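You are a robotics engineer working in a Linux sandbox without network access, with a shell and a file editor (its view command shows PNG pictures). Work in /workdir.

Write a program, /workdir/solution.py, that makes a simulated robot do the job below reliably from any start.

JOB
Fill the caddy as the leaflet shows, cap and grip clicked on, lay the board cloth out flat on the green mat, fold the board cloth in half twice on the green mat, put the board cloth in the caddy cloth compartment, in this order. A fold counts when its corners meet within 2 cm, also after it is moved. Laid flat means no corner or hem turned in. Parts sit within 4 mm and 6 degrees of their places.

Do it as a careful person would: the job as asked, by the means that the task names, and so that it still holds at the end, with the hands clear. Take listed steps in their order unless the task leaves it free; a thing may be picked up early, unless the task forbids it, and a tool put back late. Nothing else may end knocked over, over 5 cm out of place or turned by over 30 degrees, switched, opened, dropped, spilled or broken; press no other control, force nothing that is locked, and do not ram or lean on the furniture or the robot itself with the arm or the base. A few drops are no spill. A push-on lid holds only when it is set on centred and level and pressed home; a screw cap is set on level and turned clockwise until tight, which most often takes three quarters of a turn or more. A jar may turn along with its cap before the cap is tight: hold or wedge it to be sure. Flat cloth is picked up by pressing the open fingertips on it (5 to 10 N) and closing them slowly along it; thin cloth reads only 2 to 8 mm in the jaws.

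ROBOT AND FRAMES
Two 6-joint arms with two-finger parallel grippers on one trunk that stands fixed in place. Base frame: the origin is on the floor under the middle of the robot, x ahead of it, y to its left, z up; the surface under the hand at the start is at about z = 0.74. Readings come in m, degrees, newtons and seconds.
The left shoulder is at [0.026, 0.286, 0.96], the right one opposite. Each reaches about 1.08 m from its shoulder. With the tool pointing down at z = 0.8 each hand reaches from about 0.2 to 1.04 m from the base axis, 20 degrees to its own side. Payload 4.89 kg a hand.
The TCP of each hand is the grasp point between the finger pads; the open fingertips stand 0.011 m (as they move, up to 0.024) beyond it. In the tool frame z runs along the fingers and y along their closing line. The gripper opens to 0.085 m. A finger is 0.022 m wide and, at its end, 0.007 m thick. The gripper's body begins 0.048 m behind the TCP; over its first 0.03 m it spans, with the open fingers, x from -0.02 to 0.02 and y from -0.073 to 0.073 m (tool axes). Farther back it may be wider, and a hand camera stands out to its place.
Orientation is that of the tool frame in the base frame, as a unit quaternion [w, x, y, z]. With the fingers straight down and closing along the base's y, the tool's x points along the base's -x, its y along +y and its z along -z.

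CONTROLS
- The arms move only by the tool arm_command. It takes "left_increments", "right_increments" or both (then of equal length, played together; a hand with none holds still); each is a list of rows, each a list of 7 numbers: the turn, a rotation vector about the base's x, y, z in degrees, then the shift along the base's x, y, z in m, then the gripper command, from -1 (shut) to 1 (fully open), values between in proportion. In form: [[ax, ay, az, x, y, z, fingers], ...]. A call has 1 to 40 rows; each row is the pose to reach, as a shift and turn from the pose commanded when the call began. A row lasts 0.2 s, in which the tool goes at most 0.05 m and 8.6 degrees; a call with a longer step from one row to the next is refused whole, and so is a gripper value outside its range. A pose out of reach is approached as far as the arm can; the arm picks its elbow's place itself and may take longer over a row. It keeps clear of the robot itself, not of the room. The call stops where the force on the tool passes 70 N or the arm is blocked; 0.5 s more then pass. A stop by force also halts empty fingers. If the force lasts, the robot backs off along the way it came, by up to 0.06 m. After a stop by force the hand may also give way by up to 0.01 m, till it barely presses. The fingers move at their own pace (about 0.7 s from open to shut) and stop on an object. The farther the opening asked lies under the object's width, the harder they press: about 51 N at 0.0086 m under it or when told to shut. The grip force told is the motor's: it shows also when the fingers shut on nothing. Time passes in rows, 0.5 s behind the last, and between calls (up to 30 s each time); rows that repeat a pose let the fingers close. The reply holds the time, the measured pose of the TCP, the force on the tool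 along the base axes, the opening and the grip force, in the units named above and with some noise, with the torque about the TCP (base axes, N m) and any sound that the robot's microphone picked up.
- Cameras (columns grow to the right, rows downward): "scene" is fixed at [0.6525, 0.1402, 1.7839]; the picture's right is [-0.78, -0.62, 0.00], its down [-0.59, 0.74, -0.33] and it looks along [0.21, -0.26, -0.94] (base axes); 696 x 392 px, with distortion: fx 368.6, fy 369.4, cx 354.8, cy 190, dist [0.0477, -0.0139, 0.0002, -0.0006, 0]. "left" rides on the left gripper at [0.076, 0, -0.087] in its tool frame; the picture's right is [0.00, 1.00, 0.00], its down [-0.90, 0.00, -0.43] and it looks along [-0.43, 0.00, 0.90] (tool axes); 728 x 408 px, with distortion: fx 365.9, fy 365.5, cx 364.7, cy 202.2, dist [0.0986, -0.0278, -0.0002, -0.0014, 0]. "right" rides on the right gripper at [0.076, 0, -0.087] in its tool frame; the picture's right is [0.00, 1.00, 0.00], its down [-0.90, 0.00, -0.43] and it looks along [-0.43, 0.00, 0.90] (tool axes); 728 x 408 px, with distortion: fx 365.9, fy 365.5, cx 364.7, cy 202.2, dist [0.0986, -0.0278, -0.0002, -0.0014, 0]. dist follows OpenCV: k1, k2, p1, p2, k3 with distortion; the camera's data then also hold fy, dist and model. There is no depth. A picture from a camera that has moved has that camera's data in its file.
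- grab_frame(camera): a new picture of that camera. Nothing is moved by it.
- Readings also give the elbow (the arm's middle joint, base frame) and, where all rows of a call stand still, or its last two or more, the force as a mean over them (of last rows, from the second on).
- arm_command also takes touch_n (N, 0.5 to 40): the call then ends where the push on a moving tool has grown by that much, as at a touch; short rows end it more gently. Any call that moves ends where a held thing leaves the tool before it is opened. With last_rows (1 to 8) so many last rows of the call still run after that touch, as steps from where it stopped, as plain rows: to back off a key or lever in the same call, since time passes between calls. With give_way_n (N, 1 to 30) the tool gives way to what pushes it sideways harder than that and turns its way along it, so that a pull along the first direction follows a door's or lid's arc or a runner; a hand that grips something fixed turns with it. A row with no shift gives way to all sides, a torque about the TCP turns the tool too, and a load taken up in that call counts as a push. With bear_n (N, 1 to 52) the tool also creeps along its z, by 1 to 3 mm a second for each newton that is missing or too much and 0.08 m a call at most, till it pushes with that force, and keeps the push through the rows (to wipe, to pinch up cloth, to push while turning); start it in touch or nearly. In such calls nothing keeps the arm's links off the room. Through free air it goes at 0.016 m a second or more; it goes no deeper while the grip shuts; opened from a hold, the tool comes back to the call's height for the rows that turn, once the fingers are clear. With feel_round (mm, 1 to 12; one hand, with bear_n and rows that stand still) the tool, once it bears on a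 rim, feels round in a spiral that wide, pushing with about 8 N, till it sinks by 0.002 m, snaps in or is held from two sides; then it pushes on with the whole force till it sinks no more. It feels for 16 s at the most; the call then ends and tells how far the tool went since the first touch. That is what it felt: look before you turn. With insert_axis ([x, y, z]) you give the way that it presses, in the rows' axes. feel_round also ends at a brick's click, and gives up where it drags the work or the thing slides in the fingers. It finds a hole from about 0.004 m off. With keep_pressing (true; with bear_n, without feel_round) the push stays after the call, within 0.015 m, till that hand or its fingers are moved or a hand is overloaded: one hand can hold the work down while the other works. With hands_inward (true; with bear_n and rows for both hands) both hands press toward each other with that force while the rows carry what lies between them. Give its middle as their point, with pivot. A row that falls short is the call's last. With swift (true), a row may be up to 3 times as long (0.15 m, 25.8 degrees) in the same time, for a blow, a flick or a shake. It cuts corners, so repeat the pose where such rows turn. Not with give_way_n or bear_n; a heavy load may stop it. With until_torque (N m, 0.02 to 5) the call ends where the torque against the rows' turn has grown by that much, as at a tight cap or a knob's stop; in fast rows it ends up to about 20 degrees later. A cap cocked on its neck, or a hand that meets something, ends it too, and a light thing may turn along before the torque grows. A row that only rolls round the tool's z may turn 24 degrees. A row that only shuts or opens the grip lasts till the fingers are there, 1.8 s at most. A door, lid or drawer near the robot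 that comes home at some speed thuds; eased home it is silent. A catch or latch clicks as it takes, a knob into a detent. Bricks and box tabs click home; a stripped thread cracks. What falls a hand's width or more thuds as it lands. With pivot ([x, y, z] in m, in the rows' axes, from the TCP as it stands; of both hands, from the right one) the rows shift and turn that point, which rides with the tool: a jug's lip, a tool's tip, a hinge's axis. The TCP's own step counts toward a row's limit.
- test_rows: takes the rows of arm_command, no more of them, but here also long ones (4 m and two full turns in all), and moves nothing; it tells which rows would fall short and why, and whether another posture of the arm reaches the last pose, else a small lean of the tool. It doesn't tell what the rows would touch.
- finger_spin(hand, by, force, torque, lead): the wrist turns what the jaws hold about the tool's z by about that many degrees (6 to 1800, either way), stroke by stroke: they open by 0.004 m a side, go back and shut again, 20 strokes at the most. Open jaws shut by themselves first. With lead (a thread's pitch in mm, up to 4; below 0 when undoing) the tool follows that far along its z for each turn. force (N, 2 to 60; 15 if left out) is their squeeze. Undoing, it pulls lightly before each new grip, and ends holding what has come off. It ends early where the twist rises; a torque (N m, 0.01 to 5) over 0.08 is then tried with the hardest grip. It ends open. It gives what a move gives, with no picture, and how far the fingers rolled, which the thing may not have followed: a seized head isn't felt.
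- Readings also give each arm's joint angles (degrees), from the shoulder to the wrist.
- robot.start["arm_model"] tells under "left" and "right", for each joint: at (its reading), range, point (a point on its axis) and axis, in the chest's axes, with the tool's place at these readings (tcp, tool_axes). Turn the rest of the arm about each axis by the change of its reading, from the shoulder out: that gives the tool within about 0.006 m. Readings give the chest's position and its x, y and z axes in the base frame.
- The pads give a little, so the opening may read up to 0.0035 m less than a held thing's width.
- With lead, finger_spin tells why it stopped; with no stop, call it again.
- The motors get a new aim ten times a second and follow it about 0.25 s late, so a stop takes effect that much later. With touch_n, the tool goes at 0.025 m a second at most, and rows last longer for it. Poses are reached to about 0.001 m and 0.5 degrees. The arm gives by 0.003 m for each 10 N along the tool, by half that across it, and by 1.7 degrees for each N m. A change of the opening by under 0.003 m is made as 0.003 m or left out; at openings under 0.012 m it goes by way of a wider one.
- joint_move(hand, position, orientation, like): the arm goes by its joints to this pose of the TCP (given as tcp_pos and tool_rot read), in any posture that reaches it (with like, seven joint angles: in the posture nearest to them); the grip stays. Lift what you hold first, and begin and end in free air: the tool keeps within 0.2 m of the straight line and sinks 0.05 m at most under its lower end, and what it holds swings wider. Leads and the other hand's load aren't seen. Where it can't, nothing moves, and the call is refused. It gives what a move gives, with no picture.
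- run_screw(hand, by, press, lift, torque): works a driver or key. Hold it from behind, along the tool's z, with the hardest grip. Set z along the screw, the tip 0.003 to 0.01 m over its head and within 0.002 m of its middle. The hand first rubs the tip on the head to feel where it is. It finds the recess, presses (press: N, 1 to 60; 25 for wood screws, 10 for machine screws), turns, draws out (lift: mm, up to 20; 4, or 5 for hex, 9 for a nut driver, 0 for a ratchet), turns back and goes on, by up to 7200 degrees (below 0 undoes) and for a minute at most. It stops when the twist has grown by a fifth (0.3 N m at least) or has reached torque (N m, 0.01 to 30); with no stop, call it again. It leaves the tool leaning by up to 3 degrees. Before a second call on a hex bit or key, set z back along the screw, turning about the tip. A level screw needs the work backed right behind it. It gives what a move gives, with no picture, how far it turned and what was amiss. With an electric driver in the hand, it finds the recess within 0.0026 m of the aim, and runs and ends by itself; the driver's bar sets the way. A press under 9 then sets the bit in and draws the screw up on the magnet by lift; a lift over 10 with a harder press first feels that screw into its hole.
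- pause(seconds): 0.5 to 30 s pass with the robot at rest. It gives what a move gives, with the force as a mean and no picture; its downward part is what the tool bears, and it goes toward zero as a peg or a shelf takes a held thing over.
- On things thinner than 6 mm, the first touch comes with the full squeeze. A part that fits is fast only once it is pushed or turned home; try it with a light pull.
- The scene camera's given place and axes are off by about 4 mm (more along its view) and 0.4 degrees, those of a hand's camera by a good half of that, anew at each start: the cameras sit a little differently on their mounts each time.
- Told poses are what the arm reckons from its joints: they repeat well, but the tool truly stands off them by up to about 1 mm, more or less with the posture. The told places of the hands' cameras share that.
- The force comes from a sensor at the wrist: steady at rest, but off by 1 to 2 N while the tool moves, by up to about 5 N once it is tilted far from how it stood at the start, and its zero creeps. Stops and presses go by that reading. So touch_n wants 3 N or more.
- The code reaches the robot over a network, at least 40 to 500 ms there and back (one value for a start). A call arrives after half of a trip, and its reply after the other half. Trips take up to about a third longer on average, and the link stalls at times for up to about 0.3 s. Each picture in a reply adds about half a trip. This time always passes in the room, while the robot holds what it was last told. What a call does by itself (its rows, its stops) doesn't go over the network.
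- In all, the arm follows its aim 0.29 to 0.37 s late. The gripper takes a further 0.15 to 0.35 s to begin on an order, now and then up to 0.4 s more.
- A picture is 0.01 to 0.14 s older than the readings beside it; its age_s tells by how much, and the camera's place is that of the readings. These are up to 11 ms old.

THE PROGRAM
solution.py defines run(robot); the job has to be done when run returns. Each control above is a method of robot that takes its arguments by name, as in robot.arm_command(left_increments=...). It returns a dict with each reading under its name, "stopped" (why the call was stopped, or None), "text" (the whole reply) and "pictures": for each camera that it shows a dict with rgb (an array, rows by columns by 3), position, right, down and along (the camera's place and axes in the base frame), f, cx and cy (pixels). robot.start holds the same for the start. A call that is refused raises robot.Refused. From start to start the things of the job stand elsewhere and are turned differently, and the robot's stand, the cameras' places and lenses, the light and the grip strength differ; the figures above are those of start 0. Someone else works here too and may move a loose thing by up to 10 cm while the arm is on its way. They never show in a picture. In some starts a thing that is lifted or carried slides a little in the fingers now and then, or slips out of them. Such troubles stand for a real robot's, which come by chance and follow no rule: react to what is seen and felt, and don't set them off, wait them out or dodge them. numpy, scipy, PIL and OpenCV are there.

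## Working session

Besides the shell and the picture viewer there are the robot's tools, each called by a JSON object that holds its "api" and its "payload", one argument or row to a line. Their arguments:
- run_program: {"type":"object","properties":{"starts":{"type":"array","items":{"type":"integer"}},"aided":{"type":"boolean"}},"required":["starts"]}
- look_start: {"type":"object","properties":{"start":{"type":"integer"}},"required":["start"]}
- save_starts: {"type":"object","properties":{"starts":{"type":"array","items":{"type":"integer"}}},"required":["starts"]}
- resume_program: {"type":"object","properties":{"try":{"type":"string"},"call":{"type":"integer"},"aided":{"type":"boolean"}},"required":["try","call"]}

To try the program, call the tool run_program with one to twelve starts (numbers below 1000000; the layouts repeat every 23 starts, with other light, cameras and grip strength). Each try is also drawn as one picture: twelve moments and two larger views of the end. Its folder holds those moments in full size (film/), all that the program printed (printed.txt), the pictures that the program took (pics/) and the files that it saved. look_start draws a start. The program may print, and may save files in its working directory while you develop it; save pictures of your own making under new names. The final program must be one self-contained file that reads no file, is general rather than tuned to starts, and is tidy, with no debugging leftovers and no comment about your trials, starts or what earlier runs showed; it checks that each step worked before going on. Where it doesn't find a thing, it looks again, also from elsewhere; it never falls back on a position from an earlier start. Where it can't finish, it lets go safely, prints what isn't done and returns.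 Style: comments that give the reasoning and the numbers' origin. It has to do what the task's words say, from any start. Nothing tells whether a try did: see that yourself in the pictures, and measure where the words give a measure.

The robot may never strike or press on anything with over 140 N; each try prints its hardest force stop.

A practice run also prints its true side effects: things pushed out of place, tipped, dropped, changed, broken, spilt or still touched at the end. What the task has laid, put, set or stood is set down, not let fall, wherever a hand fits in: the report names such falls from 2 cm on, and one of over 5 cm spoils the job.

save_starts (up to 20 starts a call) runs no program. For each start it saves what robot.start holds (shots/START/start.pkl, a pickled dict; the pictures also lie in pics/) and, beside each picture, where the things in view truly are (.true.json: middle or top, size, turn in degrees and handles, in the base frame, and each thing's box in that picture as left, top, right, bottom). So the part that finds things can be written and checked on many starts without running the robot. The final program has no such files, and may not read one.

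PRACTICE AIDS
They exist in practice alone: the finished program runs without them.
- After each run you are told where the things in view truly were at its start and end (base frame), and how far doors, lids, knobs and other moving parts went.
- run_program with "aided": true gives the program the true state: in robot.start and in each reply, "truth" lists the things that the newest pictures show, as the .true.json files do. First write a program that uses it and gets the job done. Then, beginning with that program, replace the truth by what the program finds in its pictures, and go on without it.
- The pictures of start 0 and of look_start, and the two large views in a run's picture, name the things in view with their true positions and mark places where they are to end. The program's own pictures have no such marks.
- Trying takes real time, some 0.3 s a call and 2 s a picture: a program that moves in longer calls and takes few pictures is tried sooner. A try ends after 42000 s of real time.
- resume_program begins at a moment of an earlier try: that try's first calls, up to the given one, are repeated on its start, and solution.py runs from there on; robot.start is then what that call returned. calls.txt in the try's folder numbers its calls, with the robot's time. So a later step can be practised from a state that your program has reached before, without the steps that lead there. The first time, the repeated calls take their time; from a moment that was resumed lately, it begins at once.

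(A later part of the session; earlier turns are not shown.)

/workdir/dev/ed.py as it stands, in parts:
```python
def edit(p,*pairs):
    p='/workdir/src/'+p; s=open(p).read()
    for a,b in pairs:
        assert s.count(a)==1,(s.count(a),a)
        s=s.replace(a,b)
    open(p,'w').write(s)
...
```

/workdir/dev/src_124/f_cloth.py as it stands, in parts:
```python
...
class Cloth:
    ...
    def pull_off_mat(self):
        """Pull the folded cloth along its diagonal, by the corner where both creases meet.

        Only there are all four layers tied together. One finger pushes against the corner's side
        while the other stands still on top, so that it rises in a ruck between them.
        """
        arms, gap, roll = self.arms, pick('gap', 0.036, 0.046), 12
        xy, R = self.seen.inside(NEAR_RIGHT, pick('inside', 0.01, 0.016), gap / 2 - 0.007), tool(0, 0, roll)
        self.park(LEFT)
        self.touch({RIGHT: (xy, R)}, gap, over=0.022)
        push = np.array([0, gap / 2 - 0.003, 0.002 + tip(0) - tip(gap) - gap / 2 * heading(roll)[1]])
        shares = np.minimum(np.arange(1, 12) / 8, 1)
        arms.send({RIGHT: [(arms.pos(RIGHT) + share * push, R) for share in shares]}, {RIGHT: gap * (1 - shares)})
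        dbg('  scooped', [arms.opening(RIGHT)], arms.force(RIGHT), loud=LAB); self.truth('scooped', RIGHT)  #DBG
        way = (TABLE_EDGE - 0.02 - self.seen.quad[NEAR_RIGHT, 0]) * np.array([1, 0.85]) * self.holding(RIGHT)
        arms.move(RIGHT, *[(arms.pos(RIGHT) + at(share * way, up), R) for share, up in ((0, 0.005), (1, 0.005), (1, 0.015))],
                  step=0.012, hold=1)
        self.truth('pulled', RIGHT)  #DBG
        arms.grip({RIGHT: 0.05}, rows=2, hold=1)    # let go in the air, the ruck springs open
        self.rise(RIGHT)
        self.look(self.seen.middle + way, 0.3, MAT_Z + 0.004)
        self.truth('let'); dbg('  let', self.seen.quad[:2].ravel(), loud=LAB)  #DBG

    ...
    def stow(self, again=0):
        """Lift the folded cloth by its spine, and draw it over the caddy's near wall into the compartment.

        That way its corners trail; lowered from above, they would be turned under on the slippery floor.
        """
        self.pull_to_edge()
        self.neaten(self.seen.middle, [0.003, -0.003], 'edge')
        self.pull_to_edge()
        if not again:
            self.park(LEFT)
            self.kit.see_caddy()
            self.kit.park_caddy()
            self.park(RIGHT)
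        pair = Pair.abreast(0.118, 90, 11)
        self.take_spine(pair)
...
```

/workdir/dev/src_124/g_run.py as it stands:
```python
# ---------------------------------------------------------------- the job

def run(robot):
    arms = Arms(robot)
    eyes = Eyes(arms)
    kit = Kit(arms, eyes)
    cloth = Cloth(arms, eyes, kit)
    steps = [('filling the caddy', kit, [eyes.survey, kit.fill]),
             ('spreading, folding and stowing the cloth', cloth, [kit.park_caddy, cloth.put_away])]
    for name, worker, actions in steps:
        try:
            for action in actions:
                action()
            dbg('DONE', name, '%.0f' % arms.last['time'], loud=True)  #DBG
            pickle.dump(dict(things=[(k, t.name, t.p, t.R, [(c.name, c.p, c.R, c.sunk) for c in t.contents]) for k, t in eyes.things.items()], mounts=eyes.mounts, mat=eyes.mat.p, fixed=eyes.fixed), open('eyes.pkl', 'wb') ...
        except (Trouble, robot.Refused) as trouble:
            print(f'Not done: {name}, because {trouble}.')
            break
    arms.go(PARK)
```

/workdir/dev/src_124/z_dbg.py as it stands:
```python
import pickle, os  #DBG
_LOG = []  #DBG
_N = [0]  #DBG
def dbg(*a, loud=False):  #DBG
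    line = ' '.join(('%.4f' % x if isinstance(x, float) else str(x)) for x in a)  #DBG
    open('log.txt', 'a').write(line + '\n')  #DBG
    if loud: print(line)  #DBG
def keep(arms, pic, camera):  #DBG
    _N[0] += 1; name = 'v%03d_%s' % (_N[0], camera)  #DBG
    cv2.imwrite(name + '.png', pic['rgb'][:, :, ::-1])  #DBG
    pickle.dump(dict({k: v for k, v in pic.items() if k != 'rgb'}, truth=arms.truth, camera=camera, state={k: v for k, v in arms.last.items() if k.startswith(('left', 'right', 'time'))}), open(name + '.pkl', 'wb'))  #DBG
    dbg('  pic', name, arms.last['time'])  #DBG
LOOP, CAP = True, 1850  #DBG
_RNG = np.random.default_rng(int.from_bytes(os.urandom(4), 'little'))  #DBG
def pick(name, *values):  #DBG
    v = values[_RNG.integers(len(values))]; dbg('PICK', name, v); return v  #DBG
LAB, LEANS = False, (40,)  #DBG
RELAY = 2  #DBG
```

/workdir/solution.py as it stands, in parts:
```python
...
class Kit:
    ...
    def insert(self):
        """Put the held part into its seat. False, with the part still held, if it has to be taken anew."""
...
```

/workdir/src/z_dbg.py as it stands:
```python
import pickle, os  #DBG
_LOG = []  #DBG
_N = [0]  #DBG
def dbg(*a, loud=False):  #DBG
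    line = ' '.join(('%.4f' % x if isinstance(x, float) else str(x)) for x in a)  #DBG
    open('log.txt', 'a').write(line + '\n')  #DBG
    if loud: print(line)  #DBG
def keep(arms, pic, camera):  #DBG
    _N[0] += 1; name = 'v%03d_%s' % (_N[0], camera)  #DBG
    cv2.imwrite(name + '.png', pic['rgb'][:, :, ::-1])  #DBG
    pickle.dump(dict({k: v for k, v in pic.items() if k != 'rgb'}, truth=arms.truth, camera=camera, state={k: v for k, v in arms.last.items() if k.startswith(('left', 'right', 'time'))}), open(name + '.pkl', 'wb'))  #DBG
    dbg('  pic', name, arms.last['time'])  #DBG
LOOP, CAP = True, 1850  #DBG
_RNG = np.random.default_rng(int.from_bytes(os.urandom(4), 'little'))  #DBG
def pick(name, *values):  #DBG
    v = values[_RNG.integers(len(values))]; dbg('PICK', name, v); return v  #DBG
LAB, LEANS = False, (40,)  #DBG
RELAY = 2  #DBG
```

```bash
cd /workdir && cat src/e_shape.py && cat src/a_base.py
```

```text
# ---------------------------------------------------------------- seeing the cloth

CLOTH = 0.293   # its side, measured when it lies flat
NEAR_RIGHT, NEAR_LEFT, FAR_LEFT, FAR_RIGHT = range(4)
Corner = namedtuple('Corner', 'xy angle into index')


class Outline:
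    """The cloth's border as seen from above: anticlockwise, with a point to a millimetre."""

    def __init__(self, plan, mask):
        found = cv2.findContours(np.uint8(mask), cv2.RETR_EXTERNAL, cv2.CHAIN_APPROX_NONE)[0]
        cells = max(found, key=cv2.contourArea)[:, 0]
        self.area = cv2.contourArea(cells) * plan.cell ** 2
        xy = plan.xy[cells[:, 1], cells[:, 0]]
        xy = (np.roll(xy, 1, 0) + xy + np.roll(xy, -1, 0)) / 3
        length = np.cumsum(norm(xy - np.roll(xy, 1, 0)))
        self.xy = np.stack([np.interp(np.arange(0, length[-1], 0.001), length, xy[:, k], period=length[-1])
                            for k in (0, 1)], 1)
        self.middle = (self.xy.min(0) + self.xy.max(0)) / 2
        self.quad = self.four_sides()

    def corners(self):
        """Where the border turns sharply outward."""
        behind, ahead = (unit(np.roll(self.xy, k, 0) - self.xy) for k in (22, -22))
        angle = (bearing(behind.T) - bearing(ahead.T)) % 360
        sharpest = np.min([np.roll(angle, k) for k in range(-15, 16)], 0)
        return [Corner(self.xy[k], angle[k], unit(behind[k] + ahead[k]), k)
                for k in np.flatnonzero((angle < 150) & (angle == sharpest))]

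    def depth(self, xy):
        """How far inside the border a point lies."""
        return cv2.pointPolygonTest(np.float32(1000 * self.xy), tuple(1000. * xy), True) / 1000

    def hems(self):
        """Stretches of the border that may be one whole hem, each with how unlike that it looks."""
        for a, b in permutations(self.corners(), 2):
            stretch = np.roll(self.xy, -a.index, 0)[:(b.index - a.index) % len(self.xy)]
            arc, chord = 0.001 * len(stretch), norm(a.xy - b.xy)
            odd = sum(max(abs(corner.angle - 88) - 10, 0) for corner in (a, b))
            yield abs(arc - CLOTH) / 0.03 + (arc - chord) / 0.02 + odd / 50, stretch

    def four_sides(self):
        """Where straight lines along its four sides meet, whether or not the cloth gets there."""
        middle, along = rectangle(self.xy)
        R = rz(wrap(along, 90))[:2, :2]
        local = (self.xy - middle) @ R
        share = local / abs(local).max(0)
        lines = []
        for axis, way in ((1, -1), (0, -1), (1, 1), (0, 1)):
            side = local[(way * share[:, axis] > 0) & (abs(share[:, 1 - axis]) < 0.8)]
            slope, offset = np.polyfit(side[:, 1 - axis], side[:, axis], 1)
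            lines.append(([1, -slope] if axis == 0 else [-slope, 1], offset))
        return middle + np.array([np.linalg.solve([a[0], b[0]], [a[1], b[1]])
                                  for a, b in zip(lines, lines[1:] + lines[:1])]) @ R.T

    @property
    def sides(self):
        """The lengths of the near, left, far and right side."""
        return norm(np.roll(self.quad, -1, 0) - self.quad)

    def spans(self, way):
        """Its full depth on the left, and its full width on the far side (`way` 1) or the near one (-1)."""
        spine = self.quad[[NEAR_LEFT, NEAR_RIGHT] if way > 0 else [FAR_LEFT, FAR_RIGHT]]
        x, y = ((self.xy - self.middle) @ rz(bearing(spine[0] - spine[1]) - 90)[:2, :2]).T
        return np.ptp(x[y > 0.02]), np.ptp(y[way * x > 0])

    @property
    def missing(self):
        """How far the cloth falls short of each of those four corners."""
        return norm(self.quad[:, None] - self.xy).min(1)

    def inside(self, corner, depth, width):
        """The point that lies so far inside the near or far side at that corner, and so far inside the other."""
        return self.quad[corner] + [depth, width] @ unit(self.quad[[3 - corner, corner ^ 1]] - self.quad[corner])

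    def crossing(self, start, way):
        """Where a line from a point on the cloth leaves it."""
        off = self.xy - start
        ahead = off @ way
        return start + way * ahead[(ahead > 0) & (norm(off - ahead[:, None] * way) < 0.012)].mean()

    def spots(self):
        """Places all over the cloth, the innermost first, for when no corner can be taken."""
        points = grid(*(np.arange(low, high, 0.02) for low, high in zip(self.xy.min(0), self.xy.max(0))))
        return [Corner(xy - 0.028 * heading(way), 180, heading(way), 0)
                for xy in sorted(points, key=self.depth, reverse=True)[:20] for way in (0, 90, -90)]


def bared_strip(picture, hem, out):
    """Where the lower layer ends, and how far from there the upper one's hem shows as a dark line."""
    inward, aside = np.arange(-0.012, 0.035, 0.0005), np.arange(-0.012, 0.0121, 0.001)
    xy = hem - inward[:, None, None] * out + aside[:, None] * [-out[1], out[0]]
    rgb = picture.sample(picture.project(np.dstack([xy, np.full(xy.shape[:2], MAT_Z + 0.002)])))
    edge = (looks('orange', rgb).mean(1) > 0.5).argmax()
    red = cv2.blur(rgb[..., 0], (5, 1))
    dark = 1 - red / cv2.morphologyEx(red, cv2.MORPH_CLOSE, np.ones((9, 1), np.uint8))
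    dark[:edge + 4] = 0
    # The darkest spots of mere grain do not lie in a line.
    darkest = inward[dark.argmax(0)]
    line = np.median(darkest)
    dbg('  line', line, np.mean(abs(darkest - line) < 0.0016), np.median(dark.max(0)))  #DBG
    return hem - inward[edge] * out, line - inward[edge] if np.mean(abs(darkest - line) < 0.0016) > 0.7 else 0.


def corner_likeness(picture, plan, z):
    """For each cell, how clearly a far hem and a left hem meet there, from 0 to 1.

    A hem casts a thin shadow, so that it shows on another layer too.
    """
    uv = plan.where(picture, z)
    rgb, free = picture.sample(uv), cv2.erode(picture.sample(uv, picture.free), plan.disc(0.003))
    light = np.log(np.maximum(plan.blur(rgb[..., 0] - 0.5 * rgb[..., 2], 0.0006), 0.05))
    sides = []
    for axis in (0, 1):
        drop = np.roll(light, 2, axis) - np.roll(light, -2, axis)
        beside, around = (np.maximum(np.roll(drop, k, axis), np.roll(drop, -k, axis)) for k in (2, 5))
        # Grain makes steps of up to 2 %, and the shading of a wrinkle is as steep all around.
        hem = np.clip((drop - np.maximum(around, 0)) / 0.04, -1, 1) * (drop > 0.8 * beside)
        hem *= free * np.roll(looks('orange', rgb), 3, axis)
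        rays = [cv2.line(np.zeros((91, 91)), (45, 45), np.int32(45.5 - 45 * heading(90 * axis + angle)), 1)
                for angle in range(-33, 34, 3)]
        sides.append(np.max([cv2.filter2D(hem, -1, ray / ray.sum()) for ray in rays], 0))
    return np.minimum(*sides)


def stack_corners(pictures, near, floor):
    """The top layer's corner, which is the innermost in view, and the outermost points of the lower ones."""
    plan, z = Plan(near - 0.08, near + 0.03, 0.0005), floor + 0.002
    X = grid(*np.add.outer(near, np.arange(-0.05, 0.02, 0.0007)), z + np.arange(0, 0.026, 0.001))
    score = np.mean([plan.read(corner_likeness(picture, plan, z),
                               (X + (X - picture.eye) * (X[:, 2:] - z) / (picture.eye[2] - X[:, 2:]))[:, :2])
                     for picture in pictures], 0)
    clear = X[score >= min(0.58, score.max())]
    close = norm(X[:, :2] - clear[(clear @ [1, 0.5, 0]).argmin(), :2]) < 0.005
    top = X[close & (score >= 0.93 * score[close].max())].mean(0)
    xy = plan.xy[plan.blur(plan.votes(pictures[-1:], 'orange', z), 0.0005) > 0.5]
    outermost = xy[(xy @ heading(np.array([20, 45, 70]))).argmax(0)]
    dbg('  corner', top, score[close].max(), outermost.round(3).tolist())  #DBG
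    return top, np.c_[outermost, [z] * 3]
"""Fill the board-care caddy, then spread, fold and stow the board cloth.

Lengths are in metres, angles in degrees, forces in newtons, all in the base frame.
A pose is a pair (position, rotation matrix).
"""
import re
from collections import namedtuple
from copy import copy
from itertools import permutations, product

import cv2
import numpy as np
from scipy.optimize import linear_sum_assignment
from scipy.spatial.transform import Rotation
np.set_printoptions(precision=4, suppress=True, linewidth=170)  #DBG

LEFT, RIGHT = HANDS = ('left', 'right')
SIDE = {LEFT: -1, RIGHT: 1}
TABLE = 0.74
UP, DOWN = np.array([0., 0., 1.]), [0, 0, -1]


class Trouble(Exception):
    """A step that did not work, even after it was tried again."""


# ---------------------------------------------------------------- geometry

def unit(v):
    v = np.asarray(v, float)
    return v / np.maximum(np.linalg.norm(v, axis=-1, keepdims=True), 1e-12)


def norm(v):
    return np.linalg.norm(v, axis=-1)


def turn(vector):
    return Rotation.from_rotvec(vector, degrees=True).as_matrix()


def turn_of(R):
    return Rotation.from_matrix(R).as_rotvec(degrees=True)


def rx(angle):
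    return turn(np.multiply.outer(angle, [1., 0., 0.]))


def ry(angle):
    return turn(np.multiply.outer(angle, [0., 1., 0.]))


def rz(angle):
    return turn(np.multiply.outer(angle, UP))


def at(xy, z):
    return np.array([xy[0], xy[1], z], float)


def bearing(v):
    return np.degrees(np.arctan2(v[1], v[0]))


def heading(angle):
    return np.array([np.cos(np.radians(angle)), np.sin(np.radians(angle))])


def wrap(angle, period=360):
    return (angle + period / 2) % period - period / 2


def grid(*axes):
    """Every combination of the given values, one to a row."""
    return np.stack(np.meshgrid(*axes, indexing='ij'), -1).reshape(-1, len(axes)).astype(float)


def between(a, b, share):
    """The pose that lies this share of the way from one to the other."""
    return a[0] + share * (b[0] - a[0]), turn(share * turn_of(b[1] @ a[1].T)) @ a[1]


def tool(spin=0., lean=0., roll=0.):
    """Fingers down, leaning toward the bearing `spin`, with the camera on the side behind."""
    return rz(spin) @ ry(-np.asarray(lean)) @ rx(roll) @ np.diag([-1., 1., -1.])


# ---------------------------------------------------------------- the arms' shape

# From robot.start["arm_model"]: the first joints stand here, upper arm and forearm span 0.817,
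# the wrist is set off by 0.134 and 0.1, and the TCP lies 0.242 beyond it.
BASE = {LEFT: np.array([0.06, 0.42, 0.96]), RIGHT: np.array([0.06, -0.42, 0.96])}
MAX_STRETCH, MAX_ROLL = 0.806, 172
CAMERA, SIGHT = np.array([0.076, 0., -0.087]), unit([-0.43, 0., 0.90])
OPEN, FINGER = 0.085, 0.011     # the widest opening, and half a finger's width


def wrist(hand, p, z):
    """The wrist's centre, the normal of the arm's plane and the middle wrist joint's axis."""
    centre = p - 0.242 * z
    d = centre - BASE[hand]
    offset = np.arcsin(np.minimum(0.134 / np.hypot(d[..., 0], d[..., 1]), 1))
    swing = np.arctan2(d[..., 1], d[..., 0]) - SIDE[hand] * offset
    normal = np.stack([-np.sin(swing), np.cos(swing), 0 * swing], -1)
    return centre, normal, unit(np.cross(z, normal))


def posture(hand, p, R):
    """How far the arm is stretched, and how far its last joint is rolled."""
    z, x = R[..., 2], R[..., 0]
    centre, normal, axis = wrist(hand, p, z)
    stretch = norm(centre - 0.1 * axis - SIDE[hand] * 0.134 * normal - BASE[hand])
    return stretch, np.degrees(np.arctan2((np.cross(axis, x) * z).sum(-1), -(axis * x).sum(-1)))


def in_reach(hand, p, R):
    stretch, roll = posture(hand, p, R)
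    return (stretch < MAX_STRETCH) & (abs(roll) < MAX_ROLL)


def rolled(hand, p, z, roll):
    """The orientation that has its fingers along z and the last joint at that roll."""
    x = turn(-z * roll) @ -wrist(hand, p, z)[2]
    return np.stack([x, np.cross(z, x), z], -1)


def tip(gap):
    """How far the fingertips stand beyond the TCP: they swing on 57 mm links, 11 to 24.5 mm."""
    return -0.0323 + np.sqrt(0.057 ** 2 - (gap / 2 - 0.005) ** 2)


def clearance(hand, p, R, gap, balls):
    """For each pose, the least room between the hand or forearm and the balls (x, y, z, radius)."""
    if not len(balls):
        return np.ones(len(p))
    X = balls[:, :3].astype(np.float32)
    q = ((X - p[:, None]) @ R).astype(np.float32)
    q[..., 1] = abs(q[..., 1])

    def box(low, high):
        return norm(np.maximum(np.maximum(np.float32(low) - q, q - np.float32(high)), 0))

    def link(a, b):
        d, e = X - a[:, None], (b - a)[:, None]
        share = np.clip((d * e).sum(-1) / (e * e).sum(-1), 0, 1)
        return norm(d - share[..., None] * e) - 0.045

    centre, normal, axis = wrist(hand, p, R[..., 2])
    bend = centre - 0.1 * axis
    forearm = bend - SIDE[hand] * 0.134 * normal
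    barrel = np.hypot(np.maximum(norm(q[..., :2]) - 0.039, 0),
                      np.maximum(abs(q[..., 2] + 0.18) - 0.105, 0))
    room = np.min([box([-0.011, gap / 2, -0.03], [0.011, gap / 2 + 0.012, tip(gap)]),  # fingers
                   box([-0.02, 0, -0.08], [0.02, gap / 2 + 0.03, -0.03]),              # knuckles
                   box([0.03, 0, -0.125], [0.10, 0.022, -0.07]),                       # camera
                   box([-0.056, 0, -0.128], [0, 0.018, -0.084]),                       # plug box
                   barrel, link(centre + 0.02 * axis, bend), link(bend, forearm),
                   link(forearm, forearm + 0.2 * unit(BASE[hand] - forearm))], 0)
    return (room - balls[:, 3]).min(1)


def lowest(p, R, gap):
    """The height of the hand's lowest point."""
    corners = np.vstack([grid([-0.011, 0.011], [-gap / 2 - 0.007, gap / 2 + 0.007], [tip(gap)]),
                         grid([-0.02, 0.02], [-gap / 2 - 0.03, gap / 2 + 0.03], [-0.03]),
                         grid([-0.056, 0.10], [-0.022, 0.022], [-0.075]),
                         grid([-0.04, 0.04], [-0.04, 0.04], [-0.08, -0.28])])
    return p[..., 2] + (R[..., 2, :] @ corners.T).min(-1)


# ---------------------------------------------------------------- moving

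class Arms:
    """Moves to poses in the base frame, on top of the robot's rows of increments."""

    def __init__(self, robot):
        self.robot, self.last = robot, robot.start
        self.gap = {hand: OPEN for hand in HANDS}   # the openings asked for
        self.heard = ''
        self.rest = {}      # the rows that a stop has left over

    def pos(self, hand):
        return np.array(self.last[hand + '_tcp_pos'])

    def rot(self, hand):
        return Rotation.from_quat(np.roll(self.last[hand + '_tool_rot'], -1)).as_matrix()

    def pose(self, hand):
        return self.pos(hand), self.rot(hand)

    def opening(self, hand):
        return self.last[hand + '_finger_gap']

    def force(self, hand):
        return np.array(self.last.get(hand + '_mean force', self.last[hand + '_force']))

    def torque(self, hand):
        return np.array(self.last[hand + '_wrist_torque'])

    def send(self, paths, gaps=None, **options):
        """Play one pose to a row for each hand. True if every row was reached."""
        gaps, done = gaps or {}, 0
        count = len(next(iter(paths.values())))
        finished = True
        while done < count and finished:
            rows = {}
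            for hand, path in paths.items():
                p0, R0 = self.pose(hand)
                rows[hand] = []
                for k in range(done, min(done + 40, count)):
                    swing = turn_of(path[k][1] @ R0.T)
                    if norm(swing) > 165:   # a rotation vector would jump at half a turn
                        break
                    gap = gaps[hand][k] if hand in gaps else self.gap[hand]
                    rows[hand].append([*map(float, swing), *map(float, path[k][0] - p0),
                                       float(np.clip(2 * gap / OPEN - 1, -1, 1))])
            size = min(map(len, rows.values()))
            self.last = self.robot.arm_command(
                **{hand + '_increments': rows[hand][:size] for hand in rows}, **options)
            stop = re.search(r'row (\d+)', self.last['stopped'] or '')
            done += int(stop[1]) - 1 if stop else size
            self.heard += ''.join(line for line in self.last['text'].splitlines() if 'heard' in line)
            finished = not self.last['stopped'] and 'out of reach' not in self.last['text']
            self.tell(options)  #DBG
        self.gap.update({hand: gaps[hand][-1] for hand in gaps})
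        self.rest = {hand: path[done:] for hand, path in paths.items()}
        return finished

    def tell(self, options):  #DBG
        for l in self.last['text'].split('\n'):  #DBG
            if 'force on the tool changed' in l or ('touch_n' in options and 'touch' in l and 'sound' not in l): continue  #DBG
            if any(w in l for w in ('reach', 'sound', 'heard', 'stopped', 'click', 'went', 'left the', 'meet')): dbg('   !', self.last['time'], l[:230])  #DBG

    def go(self, ways, step=0.045, hold=0, ease=False, **options):
        """Move each hand through its poses in straight lines, `step` to a row.

        The last joint's roll is blended, so that it never winds past its end. `hold` rows of
        standing still follow. An orientation of None keeps the one before.
        """
        ways = {hand: [way] if isinstance(way, tuple) else way for hand, way in ways.items()}
        paths = {hand: [] for hand in ways}
        now = {hand: self.pose(hand) for hand in ways}
        for leg in zip(*ways.values()):
            goal = {hand: (np.array(p, float), now[hand][1] if R is None else R)
                    for hand, (p, R) in zip(ways, leg)}
            rolls = {hand: (posture(hand, *now[hand])[1], posture(hand, *goal[hand])[1])
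                     for hand in ways}
            count = 1
            for hand in ways:
                length = norm(goal[hand][0] - now[hand][0])
                swing = np.degrees(np.arccos(min(1, now[hand][1][:, 2] @ goal[hand][1][:, 2])))
                # A row may turn by 8.6 degrees; the arm's own swing adds to the roll.
                count = max(count, length / step,
                            (abs(rolls[hand][1] - rolls[hand][0]) + swing) / 7.5 + 15 * length)
            count = int(np.ceil(count * (1.5 if ease else 1)))
            before = now
            for t in np.arange(1, count + 1) / count:
                t, row = t * t * (3 - 2 * t) if ease else t, {}
                for hand in ways:
                    (p0, R0), (p1, R1), (roll0, roll1) = now[hand], goal[hand], rolls[hand]
                    p, z = p0 + t * (p1 - p0), unit(R0[:, 2] + t * (R1[:, 2] - R0[:, 2]))
                    row[hand] = p, rolled(hand, p, z, roll0 + t * (roll1 - roll0))
                # With the wrist nearly straight, the hand can turn faster still.
                parts = 1 + max(norm(turn_of(row[hand][1] @ before[hand][1].T)) for hand in ways) // 8.2
                for hand in ways:
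                    paths[hand] += [between(before[hand], row[hand], k / parts) for k in np.arange(parts) + 1]
                before = row
            now = goal
        return self.send({hand: path + path[-1:] * hold for hand, path in paths.items()}, **options)

    def move(self, hand, *poses, **options):
        return self.go({hand: list(poses)}, **options)

    def travel(self, hand, *poses):
        """Move through free air, and come to rest."""
        if not self.move(hand, *poses, hold=1) and self.last['stopped']:
            raise Trouble(f'the {hand} hand was stopped on its way')

    def shift(self, hand, by, **options):
        return self.move(hand, (self.pos(hand) + by, None), **options)

    def grip(self, gaps, rows=1, hold=0, **options):
        """Bring the jaws to these openings, evenly over so many rows."""
        steps = {hand: [*np.linspace(self.gap[hand], gap, rows + 1)[1:], *[gap] * hold]
                 for hand, gap in gaps.items()}
        return self.send({hand: [self.pose(hand)] * (rows + hold) for hand in gaps}, steps, **options)

    def picture(self, camera):
        reply = self.robot.grab_frame(camera=camera)
        self.truth = reply.get('truth')  #DBG
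        keep(self, reply['pictures'][camera], camera)  #DBG
        return reply['pictures'][camera]
```

```bash
cd /workdir && grep -h PICK tries/124*/log.txt 2>/dev/null | head; ls; cat dev/ed.py; python3 - <<'E'
import sys; sys.path.insert(0,'dev')
from ed import *
edit('src/f_cloth.py',("pick('inside', 0.01, 0.016)","0.016"),("np.array([1, 0.85])","np.array([1, 0.92])"),("[0.003, -0.003], 'edge'","[0.002, 0], 'edge'"))
edit('src/z_dbg.py',("RELAY = 2","RELAY = 0"))
E
dev/b.sh g_run.py; grep -n "RELAY =\|0.92\]\|'edge'" solution.py
```

```text
__pycache__
dev
pics
runs
shots
solution.py
src
start0
def edit(p,*pairs):
    p='/workdir/src/'+p; s=open(p).read()
    for a,b in pairs:
        assert s.count(a)==1,(s.count(a),a)
        s=s.replace(a,b)
    open(p,'w').write(s)
def between(p,a,b,new):
    p='/workdir/src/'+p; s=open(p).read(); assert s.count(a)==1,(s.count(a),a); i=s.index(a); j=s.index(b,i)
    open(p,'w').write(s[:i]+new+s[j:])
2456 ../solution.py
313:RELAY = 2  #DBG
2385:        self.neaten(self.seen.middle, [0.003, -0.003], 'edge')Traceback (most recent call last):
  File "<stdin>", line 3, in <module>
  File "/workdir/dev/ed.py", line 2, in edit
    p='/workdir/src/'+p; s=open(p).read()
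                           ~~~~^^^
FileNotFoundError: [Errno 2] No such file or directory: '/workdir/src/src/f_cloth.py'
```

```bash
cd /workdir && grep -h "PICK\|^edge" runs/124*/log.txt | head -20; python3 - <<'E'
import sys; sys.path.insert(0,'dev')
from ed import *
edit('f_cloth.py',("pick('inside', 0.01, 0.016)","0.016"),("np.array([1, 0.85])","np.array([1, 0.92])"),("[0.003, -0.003], 'edge'","[0.002, 0], 'edge'"))
edit('z_dbg.py',("RELAY = 2","RELAY = 0"))
E
dev/b.sh g_run.py; grep -n "RELAY =\|0.92\]\|'edge'" solution.py; python3 -c "
for n in range(165,190): print(n, n%23, end=' | ')"
```

```text
PICK gap 0.0360
PICK inside 0.0160
edge 645 est 11 [-9  0  5] [149 150] true 9
edge 673 est 13 [ 1 -9  1] [151 150] true 13
PICK gap 0.0460
PICK inside 0.0160
edge 804 est 10 [-6 -9  4] [150 149] true 10
edge 831 est 14 [  1 -10   0] [152 148] true 13
PICK gap 0.0360
PICK inside 0.0100
edge 982 est 20 [ -8 -18   5] [150 159] true 19
edge 1009 est 12 [ -6 -12   1] [150 153] true 14
edge 1036 est 12 [0 1 1] [151 148] true 14
2456 ../solution.py
313:RELAY = 0  #DBG
2315:        way = (TABLE_EDGE - 0.02 - self.seen.quad[NEAR_RIGHT, 0]) * np.array([1, 0.92]) * self.holding(RIGHT)
2385:        self.neaten(self.seen.middle, [0.002, 0], 'edge')
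165 4 | 166 5 | 167 6 | 168 7 | 169 8 | 170 9 | 171 10 | 172 11 | 173 12 | 174 13 | 175 14 | 176 15 | 177 16 | 178 17 | 179 18 | 180 19 | 181 20 | 182 21 | 183 22 | 184 0 | 185 1 | 186 2 | 187 3 | 188 4 | 189 5 | 
```

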